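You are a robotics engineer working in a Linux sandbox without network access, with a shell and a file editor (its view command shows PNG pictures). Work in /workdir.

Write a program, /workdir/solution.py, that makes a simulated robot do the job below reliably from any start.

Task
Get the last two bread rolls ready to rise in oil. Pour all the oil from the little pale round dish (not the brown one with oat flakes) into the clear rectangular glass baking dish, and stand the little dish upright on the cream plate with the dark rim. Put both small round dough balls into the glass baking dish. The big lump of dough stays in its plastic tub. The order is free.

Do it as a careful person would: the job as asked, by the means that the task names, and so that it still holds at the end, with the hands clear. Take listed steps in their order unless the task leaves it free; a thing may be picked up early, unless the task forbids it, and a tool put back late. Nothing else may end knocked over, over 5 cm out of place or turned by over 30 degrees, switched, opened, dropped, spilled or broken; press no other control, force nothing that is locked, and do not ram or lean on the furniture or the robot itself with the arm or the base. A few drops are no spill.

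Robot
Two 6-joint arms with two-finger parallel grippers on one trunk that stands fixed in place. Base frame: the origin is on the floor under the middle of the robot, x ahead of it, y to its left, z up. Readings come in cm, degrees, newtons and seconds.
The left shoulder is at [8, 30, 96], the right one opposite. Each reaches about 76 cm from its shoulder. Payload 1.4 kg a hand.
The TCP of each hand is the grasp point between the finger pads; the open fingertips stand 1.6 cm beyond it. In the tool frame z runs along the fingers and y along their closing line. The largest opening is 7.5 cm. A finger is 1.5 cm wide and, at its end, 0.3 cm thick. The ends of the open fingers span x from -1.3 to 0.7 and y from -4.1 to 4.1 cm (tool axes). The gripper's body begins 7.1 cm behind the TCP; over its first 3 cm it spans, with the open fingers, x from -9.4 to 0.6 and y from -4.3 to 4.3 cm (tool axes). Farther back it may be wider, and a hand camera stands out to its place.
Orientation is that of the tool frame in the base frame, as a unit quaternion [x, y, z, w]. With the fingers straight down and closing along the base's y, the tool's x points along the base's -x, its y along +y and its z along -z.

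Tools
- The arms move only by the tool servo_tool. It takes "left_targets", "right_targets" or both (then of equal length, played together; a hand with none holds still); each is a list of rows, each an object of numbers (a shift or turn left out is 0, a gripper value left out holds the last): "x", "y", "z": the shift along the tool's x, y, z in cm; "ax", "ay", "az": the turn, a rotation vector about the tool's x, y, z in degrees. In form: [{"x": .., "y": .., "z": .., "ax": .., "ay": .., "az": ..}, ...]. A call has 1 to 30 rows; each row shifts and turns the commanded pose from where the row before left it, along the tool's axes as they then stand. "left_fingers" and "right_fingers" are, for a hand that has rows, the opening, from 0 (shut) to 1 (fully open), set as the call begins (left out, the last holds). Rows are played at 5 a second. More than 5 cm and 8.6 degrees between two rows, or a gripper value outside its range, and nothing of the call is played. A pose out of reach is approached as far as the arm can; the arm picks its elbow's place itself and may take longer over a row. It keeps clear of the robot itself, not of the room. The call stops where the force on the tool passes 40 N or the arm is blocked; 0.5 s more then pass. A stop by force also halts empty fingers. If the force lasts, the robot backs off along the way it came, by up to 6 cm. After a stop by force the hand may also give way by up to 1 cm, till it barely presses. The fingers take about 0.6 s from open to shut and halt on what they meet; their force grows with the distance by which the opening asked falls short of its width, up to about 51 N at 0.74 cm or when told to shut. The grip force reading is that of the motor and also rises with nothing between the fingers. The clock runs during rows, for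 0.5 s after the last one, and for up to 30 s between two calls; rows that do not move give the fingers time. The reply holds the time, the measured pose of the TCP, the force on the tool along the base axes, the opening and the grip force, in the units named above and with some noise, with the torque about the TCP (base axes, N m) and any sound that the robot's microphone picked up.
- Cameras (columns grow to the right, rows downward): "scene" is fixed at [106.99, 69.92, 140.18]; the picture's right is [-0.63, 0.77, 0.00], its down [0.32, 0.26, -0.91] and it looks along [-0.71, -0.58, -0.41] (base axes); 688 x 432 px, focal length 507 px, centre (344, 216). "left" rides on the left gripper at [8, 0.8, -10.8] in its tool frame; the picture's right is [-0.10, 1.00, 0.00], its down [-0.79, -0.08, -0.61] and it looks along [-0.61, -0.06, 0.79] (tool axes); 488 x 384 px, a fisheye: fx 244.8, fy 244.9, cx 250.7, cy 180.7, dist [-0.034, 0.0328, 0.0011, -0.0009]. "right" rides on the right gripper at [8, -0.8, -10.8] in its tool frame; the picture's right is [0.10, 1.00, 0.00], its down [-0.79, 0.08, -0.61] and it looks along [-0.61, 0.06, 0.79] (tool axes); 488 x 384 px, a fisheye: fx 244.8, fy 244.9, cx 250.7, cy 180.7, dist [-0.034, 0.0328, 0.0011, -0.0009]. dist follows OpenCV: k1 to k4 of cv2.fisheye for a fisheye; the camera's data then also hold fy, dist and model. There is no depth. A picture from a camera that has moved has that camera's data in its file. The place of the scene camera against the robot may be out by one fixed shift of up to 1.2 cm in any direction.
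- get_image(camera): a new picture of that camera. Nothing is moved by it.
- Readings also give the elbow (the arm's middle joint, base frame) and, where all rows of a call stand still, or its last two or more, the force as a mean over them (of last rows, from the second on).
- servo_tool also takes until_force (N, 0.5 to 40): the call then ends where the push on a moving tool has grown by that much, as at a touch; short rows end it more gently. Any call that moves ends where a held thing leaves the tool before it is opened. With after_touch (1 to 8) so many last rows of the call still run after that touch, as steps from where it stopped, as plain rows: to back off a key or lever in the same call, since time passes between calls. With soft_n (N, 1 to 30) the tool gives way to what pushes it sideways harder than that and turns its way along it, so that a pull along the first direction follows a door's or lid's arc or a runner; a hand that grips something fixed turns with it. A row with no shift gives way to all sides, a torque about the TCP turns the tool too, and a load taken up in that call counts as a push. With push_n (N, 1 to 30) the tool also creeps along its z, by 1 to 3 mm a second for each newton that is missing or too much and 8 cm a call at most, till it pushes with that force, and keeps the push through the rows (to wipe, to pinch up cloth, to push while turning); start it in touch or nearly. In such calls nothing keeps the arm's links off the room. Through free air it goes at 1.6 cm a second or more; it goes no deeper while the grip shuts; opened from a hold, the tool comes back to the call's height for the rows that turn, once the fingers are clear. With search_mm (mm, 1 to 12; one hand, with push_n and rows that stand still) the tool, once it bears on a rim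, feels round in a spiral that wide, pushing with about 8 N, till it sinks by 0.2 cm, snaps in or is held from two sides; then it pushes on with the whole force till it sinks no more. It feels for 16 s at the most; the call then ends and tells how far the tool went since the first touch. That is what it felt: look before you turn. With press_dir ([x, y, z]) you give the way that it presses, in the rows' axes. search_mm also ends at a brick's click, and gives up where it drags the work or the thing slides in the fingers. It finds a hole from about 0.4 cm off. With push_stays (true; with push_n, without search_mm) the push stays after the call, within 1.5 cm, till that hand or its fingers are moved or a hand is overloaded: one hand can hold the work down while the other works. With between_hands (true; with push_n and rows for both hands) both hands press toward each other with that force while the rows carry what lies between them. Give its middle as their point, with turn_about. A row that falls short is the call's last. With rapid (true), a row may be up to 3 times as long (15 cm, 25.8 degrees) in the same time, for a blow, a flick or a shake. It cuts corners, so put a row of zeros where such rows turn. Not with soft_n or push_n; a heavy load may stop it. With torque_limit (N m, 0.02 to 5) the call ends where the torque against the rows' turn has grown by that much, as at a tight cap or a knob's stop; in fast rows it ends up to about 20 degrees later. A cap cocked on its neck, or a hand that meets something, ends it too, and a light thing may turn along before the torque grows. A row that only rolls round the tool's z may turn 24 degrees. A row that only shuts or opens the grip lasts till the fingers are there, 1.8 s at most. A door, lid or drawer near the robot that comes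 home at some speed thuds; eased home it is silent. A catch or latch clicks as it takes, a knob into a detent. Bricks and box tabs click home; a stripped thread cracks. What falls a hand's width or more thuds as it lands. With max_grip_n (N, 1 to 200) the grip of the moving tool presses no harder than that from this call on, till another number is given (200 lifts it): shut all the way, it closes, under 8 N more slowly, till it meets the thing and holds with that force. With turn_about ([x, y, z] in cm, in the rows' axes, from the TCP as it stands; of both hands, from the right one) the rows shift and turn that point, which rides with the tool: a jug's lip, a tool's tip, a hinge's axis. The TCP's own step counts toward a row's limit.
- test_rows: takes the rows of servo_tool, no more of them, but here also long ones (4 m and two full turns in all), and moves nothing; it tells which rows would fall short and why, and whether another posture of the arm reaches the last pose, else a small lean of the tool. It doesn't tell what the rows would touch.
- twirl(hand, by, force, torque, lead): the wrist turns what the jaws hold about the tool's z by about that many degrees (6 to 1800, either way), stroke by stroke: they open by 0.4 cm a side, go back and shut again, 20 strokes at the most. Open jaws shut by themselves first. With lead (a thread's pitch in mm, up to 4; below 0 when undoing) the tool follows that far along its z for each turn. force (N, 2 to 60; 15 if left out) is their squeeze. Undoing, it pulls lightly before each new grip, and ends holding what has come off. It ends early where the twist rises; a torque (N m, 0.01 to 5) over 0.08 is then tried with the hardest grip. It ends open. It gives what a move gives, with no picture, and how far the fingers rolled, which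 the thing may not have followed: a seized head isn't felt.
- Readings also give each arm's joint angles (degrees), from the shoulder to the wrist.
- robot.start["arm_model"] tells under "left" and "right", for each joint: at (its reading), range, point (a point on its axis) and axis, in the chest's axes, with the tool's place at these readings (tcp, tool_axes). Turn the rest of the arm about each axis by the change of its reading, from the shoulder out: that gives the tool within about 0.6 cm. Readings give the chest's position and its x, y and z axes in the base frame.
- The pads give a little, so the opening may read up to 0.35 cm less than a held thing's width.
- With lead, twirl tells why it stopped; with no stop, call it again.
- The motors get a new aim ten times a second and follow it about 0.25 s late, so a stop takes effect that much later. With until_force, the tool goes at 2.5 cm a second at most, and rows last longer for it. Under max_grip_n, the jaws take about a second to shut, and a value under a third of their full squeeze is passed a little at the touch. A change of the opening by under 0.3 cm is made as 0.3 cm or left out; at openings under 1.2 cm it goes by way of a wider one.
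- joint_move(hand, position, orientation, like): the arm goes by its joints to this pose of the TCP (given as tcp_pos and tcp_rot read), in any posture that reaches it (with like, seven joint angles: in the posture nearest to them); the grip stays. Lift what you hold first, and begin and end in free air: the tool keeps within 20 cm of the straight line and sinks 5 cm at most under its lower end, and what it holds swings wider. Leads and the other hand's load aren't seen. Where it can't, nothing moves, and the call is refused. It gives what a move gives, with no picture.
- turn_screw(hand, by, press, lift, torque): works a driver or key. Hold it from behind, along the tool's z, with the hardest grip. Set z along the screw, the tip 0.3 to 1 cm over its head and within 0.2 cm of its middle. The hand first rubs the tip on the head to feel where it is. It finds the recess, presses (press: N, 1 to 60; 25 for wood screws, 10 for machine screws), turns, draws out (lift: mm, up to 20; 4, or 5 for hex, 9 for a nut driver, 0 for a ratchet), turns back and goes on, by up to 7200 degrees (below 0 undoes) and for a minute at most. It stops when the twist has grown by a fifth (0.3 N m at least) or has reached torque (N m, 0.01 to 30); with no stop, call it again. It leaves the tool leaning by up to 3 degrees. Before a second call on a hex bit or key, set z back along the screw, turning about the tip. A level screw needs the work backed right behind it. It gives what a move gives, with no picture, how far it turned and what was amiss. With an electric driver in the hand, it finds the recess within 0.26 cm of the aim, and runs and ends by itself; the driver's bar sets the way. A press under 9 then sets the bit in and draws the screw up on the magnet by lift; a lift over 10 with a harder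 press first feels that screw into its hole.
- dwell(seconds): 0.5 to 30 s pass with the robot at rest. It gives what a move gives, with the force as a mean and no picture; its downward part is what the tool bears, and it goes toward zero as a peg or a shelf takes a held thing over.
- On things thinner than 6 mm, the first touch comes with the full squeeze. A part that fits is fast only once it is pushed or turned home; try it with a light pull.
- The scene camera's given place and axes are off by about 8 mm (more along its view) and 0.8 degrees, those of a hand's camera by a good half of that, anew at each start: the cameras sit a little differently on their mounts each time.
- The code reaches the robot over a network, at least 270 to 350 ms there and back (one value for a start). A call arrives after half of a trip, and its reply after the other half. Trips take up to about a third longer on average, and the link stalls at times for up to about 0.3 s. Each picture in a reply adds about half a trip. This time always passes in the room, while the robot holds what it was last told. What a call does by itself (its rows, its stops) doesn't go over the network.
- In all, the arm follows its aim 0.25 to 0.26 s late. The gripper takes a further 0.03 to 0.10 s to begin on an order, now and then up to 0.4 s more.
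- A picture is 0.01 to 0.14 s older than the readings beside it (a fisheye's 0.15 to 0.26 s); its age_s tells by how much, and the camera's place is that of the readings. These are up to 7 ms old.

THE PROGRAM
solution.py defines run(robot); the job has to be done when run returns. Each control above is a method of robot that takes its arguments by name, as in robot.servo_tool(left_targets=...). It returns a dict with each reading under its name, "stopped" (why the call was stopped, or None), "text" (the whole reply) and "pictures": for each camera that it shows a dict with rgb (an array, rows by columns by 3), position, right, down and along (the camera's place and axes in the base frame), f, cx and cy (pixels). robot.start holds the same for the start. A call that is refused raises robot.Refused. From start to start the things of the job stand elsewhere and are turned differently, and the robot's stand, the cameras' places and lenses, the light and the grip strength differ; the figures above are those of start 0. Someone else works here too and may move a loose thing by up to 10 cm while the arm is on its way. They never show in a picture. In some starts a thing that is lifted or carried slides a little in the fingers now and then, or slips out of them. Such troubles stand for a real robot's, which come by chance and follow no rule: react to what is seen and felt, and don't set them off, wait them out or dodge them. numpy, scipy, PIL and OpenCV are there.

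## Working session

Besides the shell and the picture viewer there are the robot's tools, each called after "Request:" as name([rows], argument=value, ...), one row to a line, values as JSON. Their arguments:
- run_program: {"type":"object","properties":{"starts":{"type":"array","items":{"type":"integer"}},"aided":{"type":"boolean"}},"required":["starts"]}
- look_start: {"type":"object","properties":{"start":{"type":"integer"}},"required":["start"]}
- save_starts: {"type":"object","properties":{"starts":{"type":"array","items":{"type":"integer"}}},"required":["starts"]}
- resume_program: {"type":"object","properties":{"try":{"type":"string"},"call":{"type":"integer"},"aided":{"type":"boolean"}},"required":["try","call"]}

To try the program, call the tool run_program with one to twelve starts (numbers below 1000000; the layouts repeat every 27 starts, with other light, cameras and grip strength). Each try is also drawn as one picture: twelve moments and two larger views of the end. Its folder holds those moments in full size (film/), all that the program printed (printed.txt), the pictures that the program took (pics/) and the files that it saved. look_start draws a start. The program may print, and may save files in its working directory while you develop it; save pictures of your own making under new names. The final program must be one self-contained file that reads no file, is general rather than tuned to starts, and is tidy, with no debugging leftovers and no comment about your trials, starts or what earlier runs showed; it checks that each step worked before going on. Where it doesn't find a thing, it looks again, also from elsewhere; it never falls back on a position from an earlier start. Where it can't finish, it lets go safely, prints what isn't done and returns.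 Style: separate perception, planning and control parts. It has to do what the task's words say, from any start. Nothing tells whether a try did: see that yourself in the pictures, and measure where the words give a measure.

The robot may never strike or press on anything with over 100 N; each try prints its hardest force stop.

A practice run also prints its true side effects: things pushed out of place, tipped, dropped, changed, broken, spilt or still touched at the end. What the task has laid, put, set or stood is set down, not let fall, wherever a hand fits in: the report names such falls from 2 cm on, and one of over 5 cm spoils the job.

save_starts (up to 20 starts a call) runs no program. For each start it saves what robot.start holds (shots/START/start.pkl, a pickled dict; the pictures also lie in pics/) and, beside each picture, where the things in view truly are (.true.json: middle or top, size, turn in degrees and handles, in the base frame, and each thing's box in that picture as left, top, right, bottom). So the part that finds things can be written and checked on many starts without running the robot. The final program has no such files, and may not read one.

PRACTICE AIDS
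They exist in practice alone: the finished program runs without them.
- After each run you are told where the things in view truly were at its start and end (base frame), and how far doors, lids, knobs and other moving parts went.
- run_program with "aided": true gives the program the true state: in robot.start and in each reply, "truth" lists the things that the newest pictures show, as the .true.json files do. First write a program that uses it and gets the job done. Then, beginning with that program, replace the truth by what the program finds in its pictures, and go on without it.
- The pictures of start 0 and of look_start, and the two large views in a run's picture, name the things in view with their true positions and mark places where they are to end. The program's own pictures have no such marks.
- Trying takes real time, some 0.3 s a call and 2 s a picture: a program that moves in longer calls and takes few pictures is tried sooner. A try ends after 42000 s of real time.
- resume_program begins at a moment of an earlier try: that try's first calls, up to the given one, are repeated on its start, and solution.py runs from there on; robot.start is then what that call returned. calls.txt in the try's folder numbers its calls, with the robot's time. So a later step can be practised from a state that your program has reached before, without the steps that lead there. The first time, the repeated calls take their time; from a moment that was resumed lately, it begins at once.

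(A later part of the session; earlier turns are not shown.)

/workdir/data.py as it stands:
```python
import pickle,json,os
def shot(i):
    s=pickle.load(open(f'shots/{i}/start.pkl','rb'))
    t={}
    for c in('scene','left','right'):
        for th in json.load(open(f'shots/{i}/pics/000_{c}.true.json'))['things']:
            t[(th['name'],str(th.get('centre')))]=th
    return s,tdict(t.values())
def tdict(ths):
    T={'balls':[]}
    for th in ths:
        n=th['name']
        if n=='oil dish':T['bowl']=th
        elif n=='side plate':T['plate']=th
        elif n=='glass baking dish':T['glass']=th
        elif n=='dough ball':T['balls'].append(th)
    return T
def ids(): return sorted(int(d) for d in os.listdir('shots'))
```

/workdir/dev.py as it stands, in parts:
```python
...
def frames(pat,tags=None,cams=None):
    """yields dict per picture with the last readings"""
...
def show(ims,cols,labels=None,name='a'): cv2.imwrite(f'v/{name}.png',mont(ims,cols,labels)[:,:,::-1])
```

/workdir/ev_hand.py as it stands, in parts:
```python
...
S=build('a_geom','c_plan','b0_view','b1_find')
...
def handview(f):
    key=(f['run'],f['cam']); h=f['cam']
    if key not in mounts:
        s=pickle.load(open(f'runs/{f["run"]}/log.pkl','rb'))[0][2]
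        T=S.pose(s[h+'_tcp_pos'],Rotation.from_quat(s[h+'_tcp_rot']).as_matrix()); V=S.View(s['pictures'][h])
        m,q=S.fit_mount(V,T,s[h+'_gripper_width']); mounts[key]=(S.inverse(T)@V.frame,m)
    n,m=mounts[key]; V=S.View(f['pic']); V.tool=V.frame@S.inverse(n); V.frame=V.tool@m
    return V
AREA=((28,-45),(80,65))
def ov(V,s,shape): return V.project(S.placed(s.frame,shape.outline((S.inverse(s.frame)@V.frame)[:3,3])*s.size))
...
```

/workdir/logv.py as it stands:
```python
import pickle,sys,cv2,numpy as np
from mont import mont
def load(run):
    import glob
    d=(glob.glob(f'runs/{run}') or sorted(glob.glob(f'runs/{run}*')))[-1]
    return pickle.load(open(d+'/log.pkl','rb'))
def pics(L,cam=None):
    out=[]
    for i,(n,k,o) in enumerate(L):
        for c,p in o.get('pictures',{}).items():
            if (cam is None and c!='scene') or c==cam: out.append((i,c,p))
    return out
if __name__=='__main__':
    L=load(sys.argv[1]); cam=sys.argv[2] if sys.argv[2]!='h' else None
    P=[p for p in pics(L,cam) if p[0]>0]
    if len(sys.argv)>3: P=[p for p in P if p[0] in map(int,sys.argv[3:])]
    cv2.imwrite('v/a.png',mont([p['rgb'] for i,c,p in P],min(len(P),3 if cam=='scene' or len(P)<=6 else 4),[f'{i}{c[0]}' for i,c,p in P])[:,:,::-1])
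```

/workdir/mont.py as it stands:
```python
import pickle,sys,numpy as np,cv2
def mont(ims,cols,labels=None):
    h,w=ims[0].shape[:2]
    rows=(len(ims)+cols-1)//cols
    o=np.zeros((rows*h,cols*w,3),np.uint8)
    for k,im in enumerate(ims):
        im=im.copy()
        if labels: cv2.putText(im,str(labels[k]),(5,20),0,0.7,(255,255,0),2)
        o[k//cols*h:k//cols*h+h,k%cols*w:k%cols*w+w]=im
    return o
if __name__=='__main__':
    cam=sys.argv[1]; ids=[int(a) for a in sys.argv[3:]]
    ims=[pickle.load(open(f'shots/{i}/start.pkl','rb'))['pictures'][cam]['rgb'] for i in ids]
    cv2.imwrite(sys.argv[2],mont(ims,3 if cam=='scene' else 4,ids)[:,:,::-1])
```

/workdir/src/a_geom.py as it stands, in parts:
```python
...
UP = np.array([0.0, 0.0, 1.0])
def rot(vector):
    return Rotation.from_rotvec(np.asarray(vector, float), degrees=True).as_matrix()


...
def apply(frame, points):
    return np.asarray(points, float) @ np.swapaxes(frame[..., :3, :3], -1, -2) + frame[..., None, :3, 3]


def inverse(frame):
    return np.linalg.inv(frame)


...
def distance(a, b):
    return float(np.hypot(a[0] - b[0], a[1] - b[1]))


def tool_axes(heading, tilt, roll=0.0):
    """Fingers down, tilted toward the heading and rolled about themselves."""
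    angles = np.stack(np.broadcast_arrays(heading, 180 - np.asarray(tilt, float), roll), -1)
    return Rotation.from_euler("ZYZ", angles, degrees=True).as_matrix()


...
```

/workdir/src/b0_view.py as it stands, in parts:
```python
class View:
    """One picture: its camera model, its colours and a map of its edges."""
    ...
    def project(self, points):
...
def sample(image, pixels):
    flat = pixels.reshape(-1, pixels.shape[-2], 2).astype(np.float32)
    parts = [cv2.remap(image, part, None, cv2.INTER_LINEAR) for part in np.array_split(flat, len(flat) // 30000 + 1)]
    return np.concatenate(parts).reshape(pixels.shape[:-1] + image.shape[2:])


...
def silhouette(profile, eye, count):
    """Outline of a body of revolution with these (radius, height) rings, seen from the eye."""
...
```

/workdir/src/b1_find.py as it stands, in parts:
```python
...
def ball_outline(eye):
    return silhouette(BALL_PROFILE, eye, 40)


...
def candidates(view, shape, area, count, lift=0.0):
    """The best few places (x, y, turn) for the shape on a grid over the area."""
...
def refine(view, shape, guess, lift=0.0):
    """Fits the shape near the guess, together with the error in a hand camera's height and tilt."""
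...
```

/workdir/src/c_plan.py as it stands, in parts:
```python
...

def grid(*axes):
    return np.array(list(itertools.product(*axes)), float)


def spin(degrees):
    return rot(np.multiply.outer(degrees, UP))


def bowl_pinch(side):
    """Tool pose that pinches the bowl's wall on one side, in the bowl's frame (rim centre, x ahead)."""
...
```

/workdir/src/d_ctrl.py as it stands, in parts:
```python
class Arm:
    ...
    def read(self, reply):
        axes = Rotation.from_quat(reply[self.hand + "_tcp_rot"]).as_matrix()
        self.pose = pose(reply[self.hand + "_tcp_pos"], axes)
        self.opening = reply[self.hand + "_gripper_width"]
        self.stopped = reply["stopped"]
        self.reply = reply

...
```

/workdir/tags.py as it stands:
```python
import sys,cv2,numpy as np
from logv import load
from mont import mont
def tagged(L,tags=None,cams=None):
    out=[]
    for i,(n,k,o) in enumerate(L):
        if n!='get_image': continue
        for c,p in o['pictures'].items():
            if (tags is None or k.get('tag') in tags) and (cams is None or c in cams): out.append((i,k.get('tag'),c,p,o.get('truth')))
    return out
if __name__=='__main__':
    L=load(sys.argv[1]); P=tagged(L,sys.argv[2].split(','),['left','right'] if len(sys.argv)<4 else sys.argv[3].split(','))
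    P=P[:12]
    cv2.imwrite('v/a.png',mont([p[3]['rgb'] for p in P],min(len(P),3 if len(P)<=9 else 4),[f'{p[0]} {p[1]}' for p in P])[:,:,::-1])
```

View /workdir/start0/pics/000_scene.png

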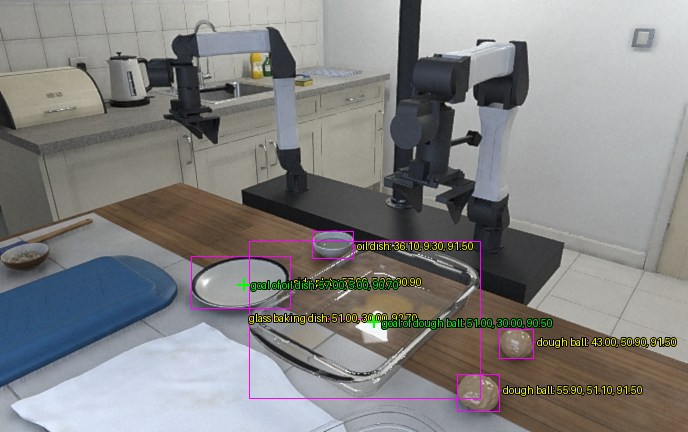

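```bash
cd /workdir; cat > /tmp/a.py <<'E'
import sys; sys.path.insert(0,'.')
from dev import *
fs=list(frames('007_start3',None,['left','right']))
print([f['tag'] for f in fs])
fs=fs[:20]
show([cv2.resize(f['pic']['rgb'],None,fx=.8,fy=.8) for f in fs],5,[f['name'] for f in fs])
E
python /tmp/a.py; cat runs/007_start3/dbg.txt | cut -c1-200 | head -90
```

```text
['survey_glass', 'survey_bowl', 'bowl_hover', 'bowl_near', 'bowl_at', 'bowl_pinched', 'bowl_lifted', 'pour0', 'pour0', 'pour_end', 'plate_high', 'plate_hover', 'plate_at', 'plate_left', 'plate_check', 'survey_balls', 'ball_hover', 'ball_near', 'ball_at', 'ball_lifted', 'ball_over', 'ball_down', 'survey_after', 'ball_hover', 'ball_near', 'ball_at', 'ball_lifted', 'ball_over', 'ball_down', 'survey_after', 'ball_hover', 'ball_near', 'ball_at', 'ball_lifted', 'ball_over', 'ball_down', 'survey_after', 'ball_hover', 'ball_near', 'ball_at', 'ball_lifted', 'ball_over', 'ball_down', 'survey_after', 'ball_hover', 'ball_near', 'ball_at', 'ball_lifted', 'ball_over', 'ball_down', 'survey_after']
TRUTH first bowl [36.1, -14.0, 91.5] 0 balls [[55.9, 41.1, 91.5], [43.0, 40.9, 91.5]] glass [46.2 20.5 -3. ] plate [57. -5.]
  left t=3.5 aim [ 29.9   27.92 115.  ] lag [-0.09  0.   -0.32] [ 0.02  0.97 -0.06] open 7.50 F [1.4, -0.2, 2.1] 
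TRUTH survey_glass bowl [36.1, -14.0, 91.5] 0 balls [[55.9, 41.1, 91.5], [43.0, 40.9, 91.5]] glass [46.2 20.5 -3. ] plate [57. -5.]
  left t=6.9 aim [ 28.  46. 112.] lag [-0.1  -0.15  0.05] [0.04 0.03 0.11] open 7.50 F [-2.3, -2.9, -5.4] 
  right t=9.6 aim [ 31.68 -16.35 110.  ] lag [-0.23 -0.08 -0.16] [-0.14  1.08 -0.15] open 7.50 F [-1.3, -1.1, -2.0] 
TRUTH survey_bowl bowl [36.1, -14.0, 91.5] 0 balls [[55.9, 41.1, 91.5], [43.0, 40.9, 91.5]] glass [46.2 20.5 -3. ] plate [57. -5.]
{('left', -1): 14.0, ('left', 1): 14.1, ('right', -1): 14.4, ('right', 1): 14.3}
pick right -1 -15.0 13.41492944089571
  right t=13.7 aim [ 36.43 -18.09 102.05] lag [-0.09  0.17  0.06] [-0.55  0.4   0.36] open 2.63 F [1.9, -0.2, 2.3] 
  right t=15.2 aim [ 36.75 -19.48  98.36] lag [-0.17 -0.01  0.29] [ 0.01  0.19 -0.32] open 2.63 F [0.5, 2.0, 1.8] 
TRUTH bowl_hover bowl [36.1, -14.0, 91.5] 0 balls [[55.9, 41.1, 91.5], [43.0, 40.9, 91.5]] glass [46.2 20.5 -3. ] plate [57. -5.]
  right t=17.6 aim [ 36.57 -18.72  95.46] lag [ 0.02 -0.02  0.26] [ 0.23 -0.15  0.1 ] open 2.63 F [-0.4, -2.2, 2.0] 
TRUTH bowl_near bowl [36.1, -14.0, 91.5] 0 balls [[55.9, 41.1, 91.5], [43.0, 40.9, 91.5]] glass [46.2 20.5 -3. ] plate [57. -5.]
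  right t=20.1 aim [ 36.43 -18.15  93.08] lag [-0.03 -0.1   0.32] [ 0.46 -0.3   0.2 ] open 2.63 F [0.4, -0.9, 3.4] 
  right t=21.4 aim [ 36.46 -18.    92.73] lag [-0.08 -0.18  0.15] [ 0.08  0.21 -0.1 ] open 2.63 F [-1.2, -1.5, 0.7] 
TRUTH bowl_at bowl [36.1, -14.0, 91.5] 0 balls [[55.9, 41.1, 91.5], [43.0, 40.9, 91.5]] glass [46.2 20.5 -3. ] plate [57. -5.]
  right t=24.0 aim [ 36.46 -18.    92.73] lag [-0.09 -0.18  0.14] [ 0.18  0.22 -0.05] open 0.77 F [-0.5, -1.4, 1.3] 
TRUTH bowl_pinched bowl [35.9, -14.2, 91.7] 4 balls [[55.9, 41.1, 91.5], [43.0, 40.9, 91.5]] glass [46.2 20.5 -3. ] plate [57. -5.]
  right t=27.8 aim [ 36.43 -18.09 100.75] lag [-0.4  -0.24 -1.08] [-0.65  1.91 -0.17] open 0.77 F [-1.1, 1.6, -3.9] 
TRUTH bowl_lifted bowl [35.4, -14.2, 98.4] 4 balls [[55.9, 41.1, 91.5], [43.0, 40.9, 91.5]] glass [46.2 20.5 -3. ] plate [57. -5.]
pour [ 42.21  20.71  39.47  39.47 110.  ] 10.044329047981453
  right t=35.6 aim [ 47.94  15.06 100.75] lag [ 0.03 -0.59 -0.47] [-1.    0.71 -0.93] open 0.77 F [-4.8, -7.6, -3.4] 
TRUTH pour0 bowl [45.8, 17.8, 98.5] 3 balls [[55.9, 41.1, 91.5], [43.0, 40.9, 91.5]] glass [46.2 20.5 -3. ] plate [57. -5.]
  right t=40.9 aim [ 47.14  15.53 103.12] lag [-0.18 -0.22 -1.97] [-2.03  2.15  0.24] open 0.77 F [5.4, 6.2, 2.0] 
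TRUTH pour28 bowl [45.4, 18.1, 97.5] 24 balls [[55.9, 41.1, 91.5], [43.0, 40.9, 91.5]] glass [46.2 20.5 -3. ] plate [57. -5.]
  right t=51.5 aim [ 38.65  20.54 106.99] lag [ 0.4  -0.22 -0.66] [-0.96  1.5  -0.84] open 0.75 F [-0.2, -3.6, -0.6] 
TRUTH pour_end bowl [42.2, 20.8, 102.5] 109 balls [[55.9, 41.1, 91.5], [43.0, 40.9, 91.5]] glass [46.2 20.5 -3. ] plate [57. -5.]
  right t=61.4 aim [ 47.94  15.06 100.75] lag [-0.22 -0.16 -0.25] [-0.85  0.11  0.41] open 0.75 F [-4.3, -3.3, -2.9] 
place [57.  -5.  93.4] 14.599511988772003
  right t=64.9 aim [ 56.48  -9.07 100.95] lag [-0.45  0.19 -1.57] [-0.84  2.44  0.89] open 0.75 F [-5.4, -2.1, -3.6] 
TRUTH plate_high bowl [56.2, -4.7, 97.9] 3 balls [[55.9, 41.1, 91.5], [43.0, 40.9, 91.5]] glass [46.2 20.5 -3. ] plate [57. -5.]
  right t=66.9 aim [56.48 -9.07 96.95] lag [-0.32  0.17 -0.15] [-0.42  1.18  0.66] open 0.75 F [6.5, 2.3, 1.9] 
TRUTH plate_hover bowl [56.4, -4.8, 95.4] 4 balls [[55.9, 41.1, 91.5], [43.0, 40.9, 91.5]] glass [46.2 20.5 -3. ] plate [57. -5.]
  right t=70.3 aim [56.8  -9.25 93.6 ] lag [-0.32  0.14 -0.09] [-0.27  1.03  0.51] open 0.75 F [0.0, 0.2, 1.0] 
TRUTH plate_at bowl [56.8, -5.0, 92.2] 4 balls [[55.9, 41.1, 91.5], [43.0, 40.9, 91.5]] glass [46.2 20.5 -3. ] plate [57. -5.]
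  right t=72.6 aim [56.8  -9.25 93.6 ] lag [-0.05  0.21  0.13] [0.14 0.28 0.35] open 2.65 F [1.8, 0.5, 0.9] 
  right t=74.9 aim [ 56.5  -10.24  97.79] lag [-0.1   0.2  -1.19] [-0.13  1.01  0.01] open 2.65 F [-3.1, -1.2, -3.4] 
TRUTH plate_left bowl [56.8, -4.9, 91.9] 0 balls [[55.9, 41.1, 91.5], [43.0, 40.9, 91.5]] glass [46.2 20.5 -3. ] plate [57. -5.]
  right t=78.8 aim [ 44.43 -11.16 110.  ] lag [ 0.03 -0.11  0.2 ] [ 0.56 -0.26 -0.38] open 7.47 F [-6.0, -3.3, -5.7] 
TRUTH plate_check bowl [56.8, -4.9, 91.9] 0 balls [[55.9, 41.1, 91.5], [43.0, 40.9, 91.5]] glass [46.2 20.5 -3. ] plate [57. -5.]
  right t=84.2 aim [ 28. -46. 112.] lag [ 0.01 -0.06 -0.21] [0.06 0.16 0.03] open 7.47 F [0.1, 0.6, -0.2] 
  left t=87.1 aim [ 29.9   27.92 115.  ] lag [ 0.02  0.05 -0.24] [-0.1   0.62 -0.1 ] open 7.50 F [1.8, 1.4, 1.2] 
TRUTH survey_balls bowl [56.8, -4.9, 91.9] 0 balls [[55.9, 41.1, 91.5], [43.0, 40.9, 91.5]] glass [46.2 20.5 -3. ] plate [57. -5.]
ball pick [ 0. 20.  0.] room 2.3 lift 0.3 margin 43.1
  left t=91.1 aim [ 42.88  40.87 101.24] lag [-0.27 -0.28  0.18] [ 0.   -0.01 -0.53] open 6.60 F [-4.7, -2.0, -2.6] 
TRUTH ball_hover bowl [56.8, -4.9, 91.9] 0 balls [[55.9, 41.1, 91.5], [43.0, 40.9, 91.5]] glass [46.2 20.5 -3. ] plate [57. -5.]
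  left t=93.1 aim [42.88 40.87 96.74] lag [-0.08 -0.1   0.11] [-0.07  0.34 -0.42] open 6.60 F [3.1, 0.7, 2.0] 
TRUTH ball_near bowl [56.8, -4.9, 91.9] 0 balls [[55.9, 41.1, 91.5], [43.0, 40.9, 91.5]] glass [46.2 20.5 -3. ] plate [57. -5.]
  left t=95.9 aim [42.96 40.96 92.43] lag [ 0.25 -0.07  0.59] [ 0.12 -0.7  -0.48] open 6.60 F [-2.7, -1.8, 0.0] 
  left t=97.3 aim [42.63 40.94 91.65] lag [ 0.3  -0.09  0.75] [ 0.33 -1.16 -0.52] open 6.60 F [1.7, -0.4, 4.1] 
TRUTH ball_at bowl [56.8, -4.9, 91.9] 0 balls [[55.9, 41.1, 91.5], [43.0, 40.9, 91.5]] glass [46.2 20.5 -3. ] plate [57. -5.]
  left t=100.9 aim [42.63 40.94 91.65] lag [ 0.32 -0.15  0.67] [ 0.19 -1.07 -0.42] open 4.00 F [-0.8, -0.7, 3.0] 
  left t=103.3 aim [ 42.88  40.87 100.24] lag [-0.15 -0.26 -0.79] [-0.35  0.99  0.02] open 4.00 F [-1.6, 0.1, -1.8] 
TRUTH ball_lifted bowl [56.8, -4.9, 91.9] 0 balls [[55.9, 41.1, 91.5], [43.0, 40.1, 98.4]] glass [46.2 20.5 -3. ] plate [57. -5.]
ball place [41.21 20.76 92.4 ] room 3.9 lift 0.0 margin 43.0 tipped 0
  left t=107.2 aim [ 41.11  20.69 100.32] lag [-0.18  0.13 -0.  ] [-0.25 -0.05  0.19] open 4.00 F [-5.7, 1.4, -4.5] 
TRUTH ball_over bowl [56.8, -4.9, 91.9] 0 balls [[55.9, 41.1, 91.5], [41.4, 21.1, 99.3]] glass [46.2 20.5 -3. ] plate [57. -5.]
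  left t=110.3 aim [41.11 20.69 92.82] lag [0.06 0.18 0.38] [-0.16 -0.42  0.09] open 4.00 F [1.0, 0.3, 0.6] 
  left t=111.6 aim [41.05 20.51 92.44] lag [0.08 0.2  0.35] [-0.15 -0.51  0.1 ] open 4.00 F [-4.7, 2.9, -0.6] 
TRUTH ball_down bowl [56.8, -4.9, 91.9] 0 balls [[55.9, 41.1, 91.5], [41.6, 21.1, 92.0]] glass [46.2 20.5 -3. ] plate [57. -5.]
  left t=114.0 aim [41.05 20.51 92.44] lag [0.21 0.72 0.46] [ 0.71 -0.87  0.25] open 5.99 F [-2.2, 2.4, 1.4] 
  left t=116.5 aim [ 41.11  20.69 100.82] lag [-0.05  0.22 -0.68] [ 0.58  0.66 -0.03] open 6.01 F [0.0, 0.8, -2.4] 
  left t=119.4 aim [ 29.9   27.92 115.  ] lag [ 0.35 -0.03 -0.4 ] [ 0.25  0.24 -0.11] open 7.50 F [0.5, -1.7, -2.8] 
TRUTH survey_after bowl [56.8, -4.9, 91.9] 0 balls [[55.9, 41.1, 91.5], [41.6, 21.1, 92.0]] glass [46.2 20.5 -3. ] plate [57. -5.]
ball pick [ 0. 20.  0.] room 3.2 lift 0.3 margin 25.1
  left t=124.6 aim [ 55.78  41.07 101.24] lag [ 0.05 -0.36  0.68] [ 0.02 -1.32 -0.79] open 6.60 F [-12.2, -2.9, -6.1] 
TRUTH ball_hover bowl [56.8, -4.9, 91.9] 0 balls [[55.9, 41.1, 91.5], [41.6, 21.1, 92.0]] glass [46.2 20.5 -3. ] plate [57. -5.]
  left t=126.7 aim [55.78 41.07 96.74] lag [ 0.45 -0.11  0.26] [ 0.24 -1.31 -0.51] open 6.60 F [5.3, 1.8, 2.6] 
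TRUTH ball_near bowl [56.8, -4.9, 91.9] 0 balls [[55.9, 41.1, 91.5], [41.6, 21.1, 92.0]] glass [46.2 20.5 -3. ] plate [57. -5.]
  left t=129.4 aim [55.33 41.19 92.28] lag [ 0.24 -0.11 -0.08] [-0.08 -0.34 -0.6 ] open 6.59 F [13.8, 3.2, 5.0] 
TRUTH ball_at bowl [56.8, -4.9, 91.9] 0 balls [[55.9, 41.1, 91.5], [41.6, 21.1, 92.0]] glass [46.2 20.5 -3. ] plate [57. -5.]
  left t=136.5 aim [55.33 41.19 92.28] lag [0.17 0.02 0.12] [ 0.35 -0.52 -0.31] open 4.04 F [-2.9, -1.1, 0.4] 
  left t=138.9 aim [ 55.78  41.07 100.24] lag [-0.06  0.08  0.16] [ 0.09 -0.27 -0.03] open 4.04 F [-6.9, -1.4, -4.2] 
TRUTH ball_lifted bowl [56.8, -4.9, 91.9] 0 balls [[55.9, 40.7, 91.6], [41.6, 21.1, 92.0]] glass [46.2 20.5 -3. ] plate [57. -5.]
ball place [48.54 17.37 92.4 ] room 3.1 lift 0.0 margin 36.6 tipped 1
  left t=143.0 aim [ 48.24  17.67 100.39] lag [ 0.18  0.19 -0.41] [0.24 0.3  0.21] open 4.04 F [0.3, 0.4, -1.2] 
TRUTH ball_over bowl [56.8, -4.9, 91.9] 0 balls [[55.9, 40.7, 91.6], [41.6, 21.1, 92.0]] glass [46.2 20.5 -3. ] plate [57. -5.]
  left t=146.2 aim [48.24 17.67 92.89] lag [-0.09  0.07 -0.05] [0.29 0.54 0.11] open 4.03 F [4.0, -1.7, 3.2] 
TRUTH ball_down bowl [56.8, -4.9, 91.9] 0 balls [[55.9, 40.7, 91.6], [41.6, 21.1, 92.0]] glass [46.2 20.5 -3. ] plate [57. -5.]
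  left t=148.6 aim [48.24 17.67 92.89] lag [0.06 0.58 0.03] [0.92 0.33 0.34] open 6.03 F [4.4, -0.2, 0.3] 
  left t=151.0 aim [ 48.24  17.67 100.89] lag [-0.08  0.27  0.26] [ 0.51 -0.33  0.16] open 6.04 F [-6.7, 3.1, -4.0] 
  left t=154.5 aim [ 29.9   27.92 115.  ] lag [ 0.12 -0.01 -0.17] [ 0.15 -0.12 -0.25] open 7.50 F [1.0, 1.2, 0.3] 
TRUTH survey_after bowl [56.8, -4.9, 91.9] 0 balls [[55.9, 40.7, 91.6], [41.6, 21.1, 92.0]] glass [46.2 20.5 -3. ] plate [57. -5.]
ball pick [ 0. 20.  0.] room 2.8 lift 0.3 margin 25.3
  left t=159.5 aim [ 55.78  40.67 101.24] lag [-0.15 -0.32  0.05] [-0.2  -0.39 -0.85] open 6.60 F [-12.4, -2.9, -5.9] 
TRUTH ball_hover bowl [56.8, -4.9, 91.9] 0 balls [[55.9, 40.7, 91.6], [41.6, 21.1, 92.0]] glass [46.2 20.5 -3. ] plate [57. -5.]
  left t=161.6 aim [55.78 40.67 96.74] lag [ 0.07 -0.07  0.51] [ 0.26 -0.83 -0.52] open 6.60 F [-11.7, -3.1, -4.1] 
TRUTH ball_near bowl [56.8, -4.9, 91.9] 0 balls [[55.9, 40.7, 91.6], [41.6, 21.1, 92.0]] glass [46.2 20.5 -3. ] plate [57. -5.]
  left t=164.5 aim [55.71 40.75 92.03] lag [ 0.49 -0.04  0.48] [ 0.32 -1.32 -0.74] open 6.60 F [9.6, 2.3, 4.8] 
  left t=165.8 aim [55.29 40.71 91.76] lag [0.78 0.02 0.71] [ 0.32 -1.84 -0.6 ] open 6.60 F [5.5, 0.8, 1.8] 
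```

View /workdir/v/a.png

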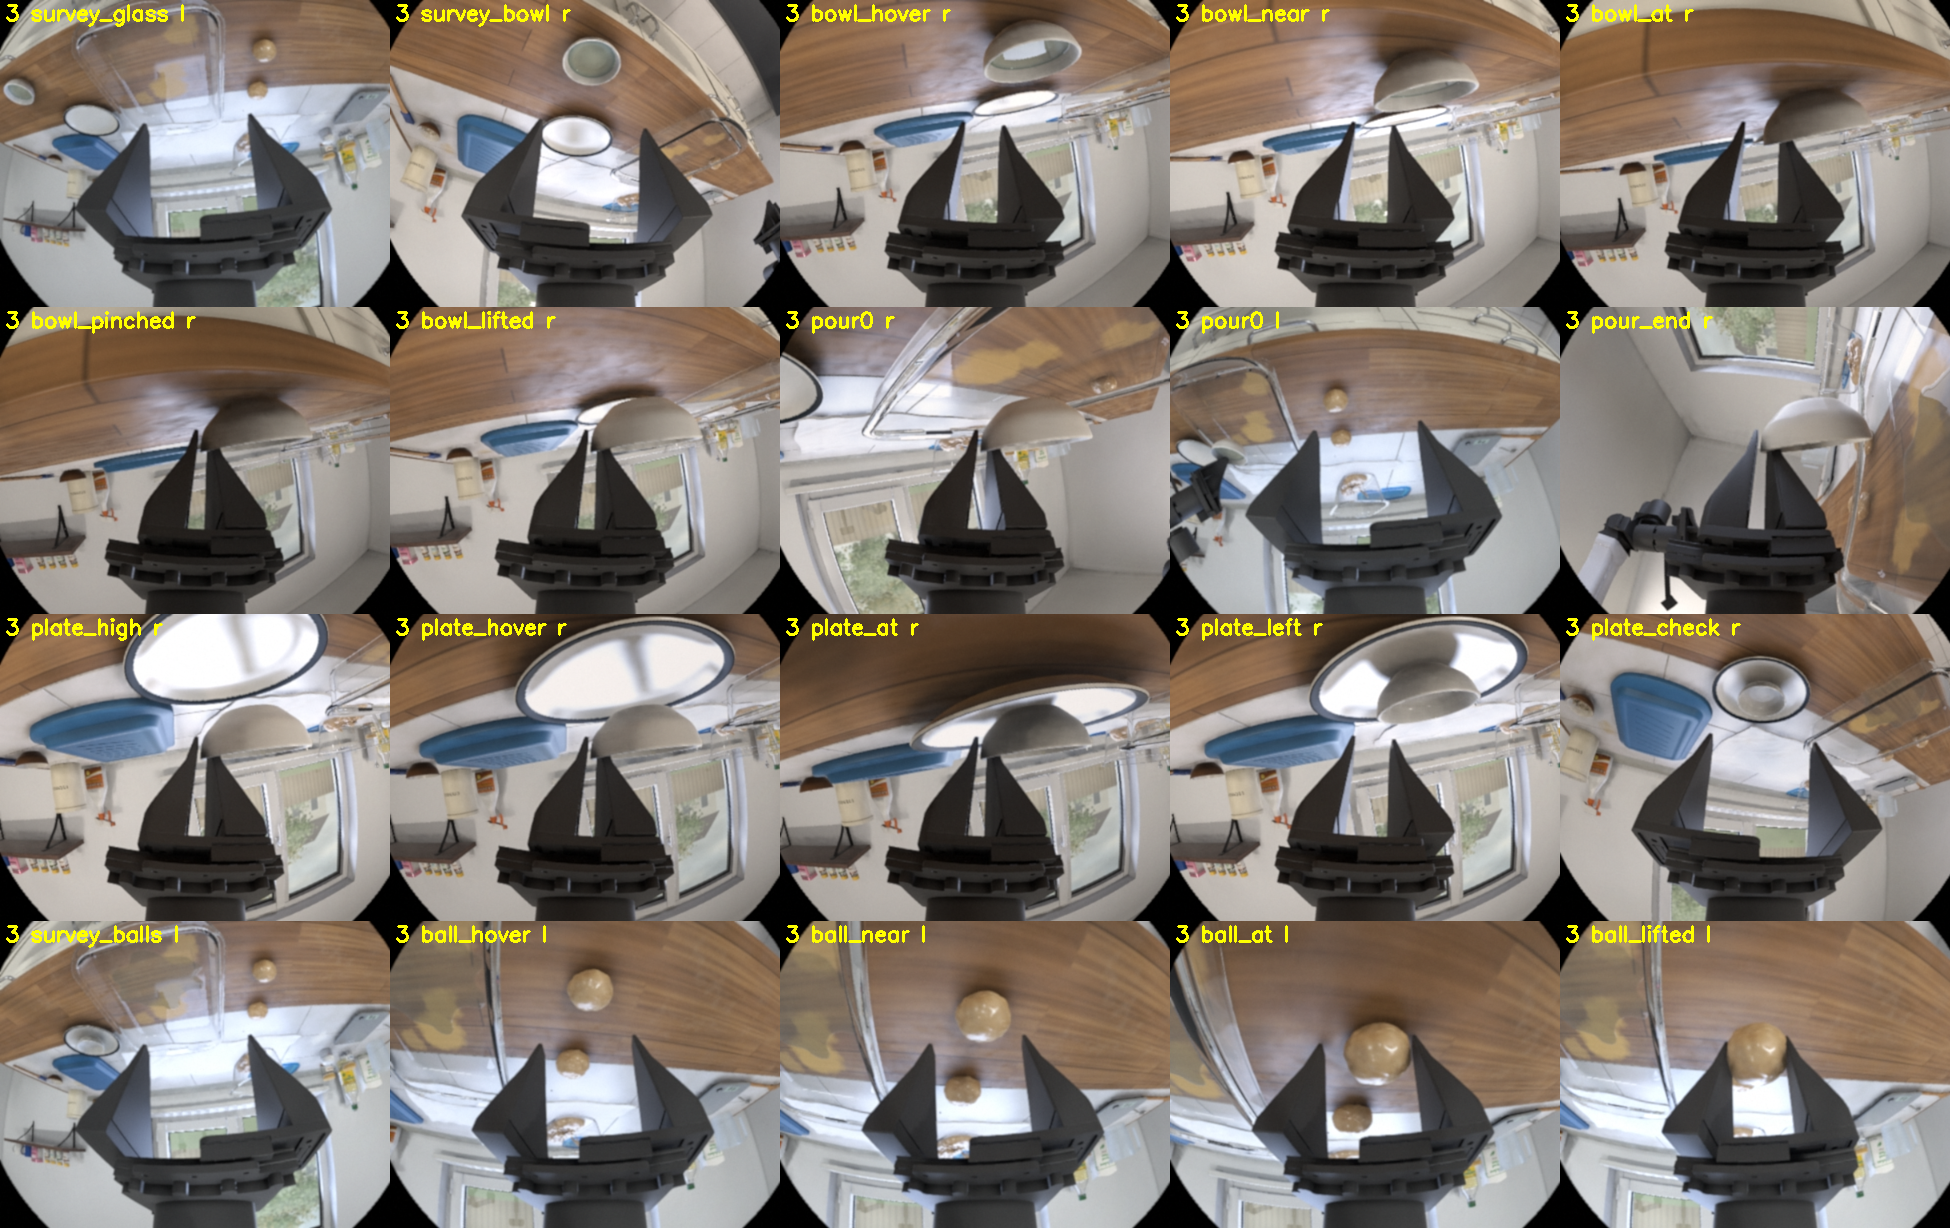

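```bash
cd /workdir; cat exp_grip2.py; for r in 008_start3 009_start3 010_start3 011_start22; do echo "## $r"; cat runs/$r/printed.txt runs/$r/dbg.txt 2>/dev/null | cut -c1-190 | head -42; done; python - <<'E'
from data import *
for i in (0,1,2,3,30):
    s,T=shot(i); print([(b['centre'],b.get('size'),b.get('yaw')) for b in T['balls']])
E
```

```text
np.set_printoptions(precision=2, suppress=True, linewidth=200)
def run(robot):
    import io, contextlib
    A=Arm(robot,'left'); out=[]
    def say(n):
        r=A.reply; out.append('%s t%.1f w%.2f F%.1f z%.1f %s'%(n,r['time_s'],r['left_gripper_width'],r['left_grasp_force'],r['left_tcp_pos'][2],r['stopped'] or ''))
    def look():
        o=robot.get_image(camera='left'); p=A.pose[:3,3]; R=A.pose[:3,:3]
        t=min([t for t in o['truth'] if t['name']=='dough ball'],key=lambda t:np.linalg.norm(t['centre']-p))
        out.append('   ball in tool %s top %.1f'%((t['centre']-p)@R,t['top_z']-t['centre'][2]))
    with contextlib.redirect_stdout(io.StringIO()):
        P=A.pose; say('start'); look()
        A.grip(STOP,1,max_grip_n=FORCE); say('grip')
        A.grip(None,3); say('grip')
        up=reachable_near(A.kinematics,shifted(P,8*UP),12)
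        A.move(up,speed=8); say('lift'); look()
        A.move(shifted(up,[-4,-12,0])); say('carry'); look()
        A.move(up); say('carry')
        A.read(robot.dwell(seconds=5)); say('wait'); look()
        A.move(shifted(P,0.3*UP),speed=8); A.grip(6.5,1); A.move(up); say('left'); look()
    print('\n'.join(out))
## 008_start3
start t129.4 w6.59 F0.0 z92.2
grip t132.0 w4.25 F1.2 z92.5
lift t134.3 w3.86 F1.3 z98.8
   ball [-0.93 -0.78 -4.95] top 1.9 extent [4.36 3.31 2.21]
wait t136.3 w3.48 F2.2 z94.9
wait t138.6 w3.48 F1.3 z94.3
wait t140.9 w3.47 F0.6 z94.3
wait t143.3 w3.47 F1.3 z94.4
wait t145.7 w3.47 F1.1 z94.4
wait t148.0 w3.47 F1.4 z94.4
wait t150.3 w3.47 F1.0 z94.4
wait t152.7 w3.47 F1.2 z94.4
   ball [-0.1 -0.6 -1.7] top 2.0 extent [4.53 2.84 2.08]
## 009_start3
start t129.4 w6.59 F0.0 z92.2 [13.0, 3.4, 4.5] None
grip t132.0 w4.25 F1.2 z92.5 [-5.9, -1.0, -0.6] None
lift t134.2 w3.86 F1.3 z98.6 [-8.7, -2.9, -6.1] None
time_s: 134.2
left_tcp_pos: [58.13, 41.67, 98.6]
left_tcp_rot: [-0.108, 0.967, 0.025, 0.231]
left_wrist_force: [-8.7, -2.9, -6.1]
left_moment: [0.18, -0.95, 0.0]
left_gripper_width: 3.86
left_grasp_force: 1.3
left_joint angles: [-12.7, 55.8, 0.0, 21.8, 75.5, 89.9, 0.1]
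left_elbow: [29.2, 35.2, 110.79]
left hand out of reach, approached as far as the arm can: row 7 (row 7: joint 4 at its end (1 is at the shoulder); short by 0.7 cm and 0.0 degrees)
right_tcp_pos: [27.98, -46.11, 111.8]
right_tcp_rot: [0.036, 0.972, -0.046, 0.229]
right_wrist_force: [0.3, -0.1, 0.6]
right_moment: [-0.01, 0.01, -0.03]
right_gripper_width: 7.47
right_grasp_force: 0.0
right_joint angles: [-38.1, -6.6, 0.0, 79.1, 82.7, 79.0, -31.4]
right_elbow: [5.19, -29.39, 122.21]
left joints allow a turn about the tool's z of: [120.0, -120.0]
chest position: [-0.01, 0.0, 96.01]
chest axes: [[1.0, 0.0, 0.0], [0.0, 1.0, 0.0], [0.0, 0.0, 1.0]]
   ball [-0.93 -0.77 -4.8 ] top 1.9 extent [4.36 3.31 2.21]
wait t136.3 w3.48 F2.1 z94.4 [2.3, -0.2, -3.2] stopped (left hand): the force on the tool passed its limit at 40 N (the readings are from after the stop); the commanded pose is now the measu
wait t138.7 w3.48 F1.3 z95.4 [7.6, 1.6, 1.9] None
   ball [-0.26 -0.56 -1.68] top 1.9 extent [4.52 2.93 1.95]
## 010_start3
start t129.4 w6.59 F0.0 z92.2 
   ball in tool [-0.1  -0.07  0.75] top 1.9
grip t132.5 w4.52 F0.9 z92.4 
grip t134.5 w4.15 F0.8 z92.4 
lift t137.1 w4.13 F1.2 z100.4 
   ball in tool [ 0.28 -0.44  1.18] top 1.9
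carry t139.9 w4.13 F0.8 z99.9 
   ball in tool [-0.21  0.24  1.3 ] top 1.9
carry t142.7 w4.13 F0.2 z100.2 
wait t148.6 w4.13 F0.8 z100.4 
   ball in tool [ 0.21 -0.51  1.29] top 1.9
left t154.9 w6.54 F0.0 z100.2 
   ball in tool [ 3.42 -0.5   7.92] top 1.8
## 011_start22
start t132.2 w6.61 F0.1 z92.8 
   ball in tool [ 0.44 -0.19  1.4 ] top 1.9
grip t135.1 w4.41 F0.8 z92.4 
grip t136.6 w4.03 F0.7 z92.4 
lift t139.8 w3.64 F0.9 z99.9 
   ball in tool [0.25 0.12 1.54] top 1.9
carry t142.9 w3.25 F1.0 z99.3 stopped in row 7 (left hand): the held thing left the tool; the commanded pose is now the measured one
   ball in tool [1.3  0.09 1.69] top 2.6
carry t145.6 w3.25 F0.7 z100.8 
wait t151.3 w3.22 F0.2 z100.8 
   ball in tool [ 8.7  -1.76  3.78] top 2.0
left t157.5 w6.54 F0.1 z100.9 
   ball in tool [ 8.75 -1.87  3.86] top 2.0
[([55.9, 51.1, 91.5], None, None), ([43.0, 50.9, 91.5], None, None)]
[([60.9, 46.1, 91.5], None, None), ([48.0, 45.9, 91.5], None, None)]
[([60.9, 46.1, 91.5], None, None), ([48.0, 45.9, 91.5], None, None)]
[([55.9, 41.1, 91.5], None, None), ([43.0, 40.9, 91.5], None, None)]
[([55.9, 41.1, 91.5], None, None), ([43.0, 40.9, 91.5], None, None)]
```

```bash
cd /workdir; python - <<'E'
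import re
a=open('src/a_geom.py').read(); c=open('src/c_plan.py').read()
blk='''def grid(*axes):
    return np.array(list(itertools.product(*axes)), float)


def spin(degrees):
    return rot(np.multiply.outer(degrees, UP))


'''
assert blk in c
open('src/c_plan.py','w').write(c.replace(blk,''))
open('src/a_geom.py','w').write(a.replace('def tool_axes(',blk+'def tool_axes('))
E
cat > ev_feat.py <<'E'
from ev_hand import *
import os
def feats(V,s,nm):
    def ring(r,z=0,n=24):
        return S.sample(V.lab,V.project(S.apply(s.frame,S.arc(r,z,count=n)[:,0]))[None])[0]
    if nm=='balls':
        eye=(S.inverse(s.frame)@V.frame)[:3,3]; o=S.ball_outline(eye)[:,0]*s.size
        f=lambda k:S.sample(V.lab,V.project(S.apply(s.frame,o*k))[None])[0]
        a=np.concatenate([f(.3),f(.55),f(.8)]); b=f(1.3)
    elif nm=='bowl':
        eye=(S.inverse(s.frame)@V.frame)[:3,3]; o=S.silhouette(S.BOWL_PROFILE,eye,40)[:,0]; c=np.array([0,0,-1.])
        f=lambda k:S.sample(V.lab,V.project(S.apply(s.frame,c+(o-c)*k))[None])[0]
        a=np.concatenate([f(.3),f(.55),f(.85)]); b=f(1.3)
    else:
        a=ring(7.0,-.5); b=ring(8.5)
    return a,b
out=[]
def do(V,T,name,hand):
    for nm,shape in (('plate',S.PLATE),('bowl',S.BOWL),('balls',S.BALL)):
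        if nm not in T: continue
        tr=[np.array(t['centre']) for t in (T[nm] if nm=='balls' else [T[nm]])]
        for c in S.candidates(V,shape,AREA,6):
            s=S.refine(V,shape,c)
            d=min([S.distance(s.place,t) for t in tr]+[99])
            bright=V.lab[V.lab[...,0]>np.percentile(V.lab[...,0],70)]
            out.append(dict(nm=nm,name=name,hand=hand,d=d,match=s.match,place=s.place,size=s.size,f=feats(V,s,nm),white=np.median(bright,0),rng=np.linalg.norm(s.frame[:3,3]-V.frame[:3,3]),
              crop=crop(V.rgb,[ov(V,s,shape)],max(40,1.5*np.ptp(ov(V,s,shape).reshape(-1,2),axis=0).max()),96/max(40,1.5*np.ptp(ov(V,s,shape).reshape(-1,2),axis=0).max()))[:95,:95]))
if sys.argv[1]=='scene':
    for i in range(40):
        s,T=shot(i); do(S.View(s['pictures']['scene']),T,'s%d'%i,False)
    for f in frames('007*',['survey_bowl','plate_check','survey_after'],['scene']): do(S.View(f['pic']),f['T'],f['name'],False)
else:
    for f in frames('007*',['survey_glass','survey_bowl','plate_check','survey_balls','survey_after'],['left','right']): do(handview(f),f['T'],f['name'],True)
pickle.dump(out,open(f'/tmp/feat_{sys.argv[1]}.pkl','wb'))
E
export OMP_NUM_THREADS=1; (time python ev_feat.py scene) 2>&1 | tail -4 & (time python ev_feat.py hand) 2>&1 | tail -4; wait
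```

```text
real	1m43.159s
user	1m38.273s
sys	0m2.868s

real	1m45.678s
user	1m39.509s
sys	0m4.127s
```

```bash
cd /workdir; cat > /tmp/b.py <<'E'
import sys; sys.path.insert(0,'.')
from dev import *
import matplotlib
E
python /tmp/b.py 2>&1 | tail -1; cat > ev_feat2.py <<'E'
from dev import *
D=pickle.load(open('/tmp/feat_scene.pkl','rb'))+pickle.load(open('/tmp/feat_hand.pkl','rb'))
def F(o):
    a,b=o['f']; m=np.median(a,0); n=np.median(b,0); w=o['white']; k=m[0]/w[0]
    ab=m[1:]-w[1:]*k
    return np.array([o['match'],m[0],m[0]/w[0],m[0]-n[0],np.hypot(*m[1:]),np.hypot(*ab),np.degrees(np.arctan2(ab[1],ab[0])),np.median(np.linalg.norm(a[:,1:]-m[1:],axis=1)),np.median(abs(a[:,0]-m[0])),np.linalg.norm(m[1:]-n[1:])])
print('match L L/w dL chroma chroma_wb hue_wb sd_ab sd_L dab')
for nm in('plate','bowl','balls'):
  for hand in(False,True):
    t=[o for o in D if o['nm']==nm and o['hand']==hand and o['d']<(5 if nm!='plate' else 7) and o['match']>0.5]
    f=[o for o in D if o['nm']==nm and o['hand']==hand and o['d']>=7 and o['match']>0.5]
    print(nm,'hand' if hand else 'scene',len(t),len(f))
    for l,x in(('true',t),('false',f)):
        if x:
            X=np.array([F(o) for o in x])
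            for q in (0,5,50,95,100): print('  %-5s %3d'%(l,q),np.percentile(X,q,axis=0))
E
python ev_feat2.py
```

```text
ModuleNotFoundError: No module named 'matplotlib'
match L L/w dL chroma chroma_wb hue_wb sd_ab sd_L dab
plate scene 161 5
  true    0 [   0.54   47.57    0.67    8.47    0.09    0.08 -179.58    0.59    0.67    0.33]
  true    5 [   0.71   47.94    0.69   21.      0.14    0.17 -153.57    0.75    1.19    0.69]
  true   50 [ 0.86 60.71  0.8  40.73  1.31  0.65 73.69  1.45  2.66  2.54]
  true   95 [  0.92  71.78   0.92  56.86   8.6    1.28 155.04   2.11   5.24   4.55]
  true  100 [  0.92  75.42   0.95  58.49  10.71   1.92 175.75   2.49   6.14   5.82]
  false   0 [  0.51  28.71   0.38 -19.86   0.45   1.3  -75.91   1.08  12.24   0.75]
  false   5 [  0.51  28.71   0.38 -19.84   0.45   1.3  -75.83   1.24  12.31   0.75]
  false  50 [  0.51  34.93   0.4  -12.91   1.04   1.34 -74.89   1.94  12.81   1.81]
  false  95 [ 0.54 39.19  0.44 -8.    1.17  1.54 62.98  5.94 14.87  2.74]
  false 100 [ 0.55 40.09  0.45 -7.75  1.2   1.59 63.06  5.96 15.37  2.74]
plate hand 111 14
  true    0 [  0.51  54.59   0.79  21.99   0.23   0.07 -97.06   0.94   0.9    0.08]
  true    5 [  0.74  57.93   0.84  24.96   0.34   0.19 -93.22   1.1    1.96   0.63]
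  true   50 [ 0.85 68.57  0.9  38.33  1.82  1.14 85.03  1.64  3.59  3.87]
  true   95 [ 0.93 90.18  1.16 60.64  5.71  3.86 96.67  2.81  8.5   6.05]
  true  100 [  0.94  97.82   1.23  67.59   7.68   5.41 179.27   3.58  10.77   6.34]
  false   0 [   0.51   33.47    0.45   -8.75    1.24    0.43 -159.77    0.43    1.28    0.37]
  false   5 [   0.51   33.51    0.45   -6.39    1.46    0.84 -121.34    0.69    1.29    0.4 ]
  false  50 [  0.53  60.38   0.82   1.08   4.     3.56 -90.89   1.66   4.07   0.96]
  false  95 [ 0.58 88.87  1.1  13.53 19.96 19.12 64.17  4.28 14.64  2.57]
  false 100 [ 0.6  95.52  1.18 16.33 20.   19.16 80.13  5.09 18.73  2.92]
bowl scene 88 20
  true    0 [   0.51   35.78    0.54    1.23    0.78    0.39 -161.78    1.48    1.82    2.38]
  true    5 [   0.58   41.68    0.57    5.16    0.94    1.03 -145.98    1.58    2.38    3.44]
  true   50 [  0.74  51.21   0.66  17.08   3.27   2.51 -93.04   3.17   3.35   8.45]
  true   95 [  0.87  60.36   0.77  33.48   6.05   5.29 157.5    4.36   5.63  13.65]
  true  100 [  0.88  61.02   0.8   43.2    7.     6.17 178.82   5.03   7.35  15.51]
  false   0 [  0.5   27.7    0.37 -17.3    1.89   1.16 -92.29   1.12   1.28   1.28]
  false   5 [  0.5   30.     0.38 -10.95   1.89   1.16 -92.28   1.27   1.69   1.5 ]
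  false  50 [ 0.58 37.42  0.48 -1.64  4.8   5.12 68.35  2.97  6.83  4.25]
  false  95 [ 0.69 62.31  0.66 36.84 13.8  12.99 82.83  3.58 17.97 13.53]
  false 100 [ 0.7  62.53  0.66 36.85 26.17 24.27 84.83  3.72 17.97 13.53]
bowl hand 39 33
  true    0 [   0.52   46.98    0.66   -2.2     0.17    0.2  -109.18    1.28    1.93    0.29]
  true    5 [ 0.55 47.13  0.69  0.75  0.8   0.69 48.97  1.36  2.24  0.59]
  true   50 [ 0.79 58.63  0.82 14.2   3.37  1.37 99.18  2.34  3.46  2.41]
  true   95 [  0.92  67.81   0.9   24.28   7.42   6.72 131.19   3.11   6.18  14.71]
  true  100 [  0.93  75.14   0.92  26.48   8.27   7.16 133.46   3.16   7.19  17.53]
  false   0 [  0.5   28.11   0.41 -27.94   0.26   1.14  30.19   0.9    1.35   0.46]
  false   5 [  0.51  34.77   0.46 -24.73   2.84   1.57  35.49   1.23   1.82   0.81]
  false  50 [  0.57  46.13   0.65 -11.1    8.42   7.02  71.11   2.64  10.99   5.84]
  false  95 [ 0.67 68.78  0.91 14.57 23.32 23.03 86.11  6.25 18.78 14.38]
  false 100 [ 0.68 73.89  0.92 23.96 32.27 30.04 91.88  7.58 19.17 24.37]
balls scene 142 103
  true    0 [ 0.51 42.48  0.58  5.25  6.36  9.44 64.46  0.73  1.38  0.62]
  true    5 [ 0.57 45.91  0.62  8.13 11.32 11.53 65.3   0.96  2.21  0.99]
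  true   50 [ 0.73 52.82  0.69 15.91 14.28 13.41 74.13  1.56  3.3   2.61]
  true   95 [ 0.83 60.32  0.77 23.2  21.81 15.52 77.99  2.61  5.3   7.26]
  true  100 [ 0.86 65.35  0.83 28.23 22.52 20.24 78.94  4.46  6.59 10.72]
  false   0 [   0.5    18.38    0.25  -22.12    0.62    0.45 -177.97    0.38    0.32    0.59]
  false   5 [   0.5    21.23    0.27  -17.37    0.98    1.16 -162.81    0.64    0.56    0.96]
  false  50 [  0.52  48.47   0.64   5.23   3.48   3.14 -85.86   1.33   2.11   4.03]
  false  95 [  0.57  60.35   0.8   18.59  13.65  13.28 149.8    4.2    3.84   9.2 ]
  false 100 [  0.6   73.5    0.97  22.99  27.44  28.96 178.39   4.95   5.66  15.51]
balls hand 74 68
  true    0 [  0.5   46.51   0.68 -25.81   2.01   1.97 -72.88   0.93   0.99   1.74]
  true    5 [  0.55  54.91   0.8  -24.08  17.45  17.8   71.     1.24   2.17   3.44]
  true   50 [ 0.72 63.91  0.88  7.27 21.81 21.72 76.85  1.82  3.3  15.37]
  true   95 [ 0.84 72.47  0.92 23.33 26.04 24.26 78.96  2.51  5.21 27.49]
  true  100 [ 0.86 91.07  1.16 28.75 27.83 25.17 79.2   2.99  9.37 28.24]
  false   0 [  0.5   35.24   0.45 -25.56   0.29   0.46 -97.79   0.33   0.27   0.17]
  false   5 [  0.51  45.6    0.62  -5.77   1.95   1.56 -84.6    0.55   0.64   0.46]
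  false  50 [ 0.55 57.98  0.76  4.02  8.13  7.11 78.41  1.51  1.79  5.23]
  false  95 [  0.66  88.29   1.17  22.5   20.67  21.16 126.67   3.82   7.39  14.04]
  false 100 [  0.68  99.56   1.21  35.6   23.59  25.11 156.03   4.96  19.14  17.54]
```

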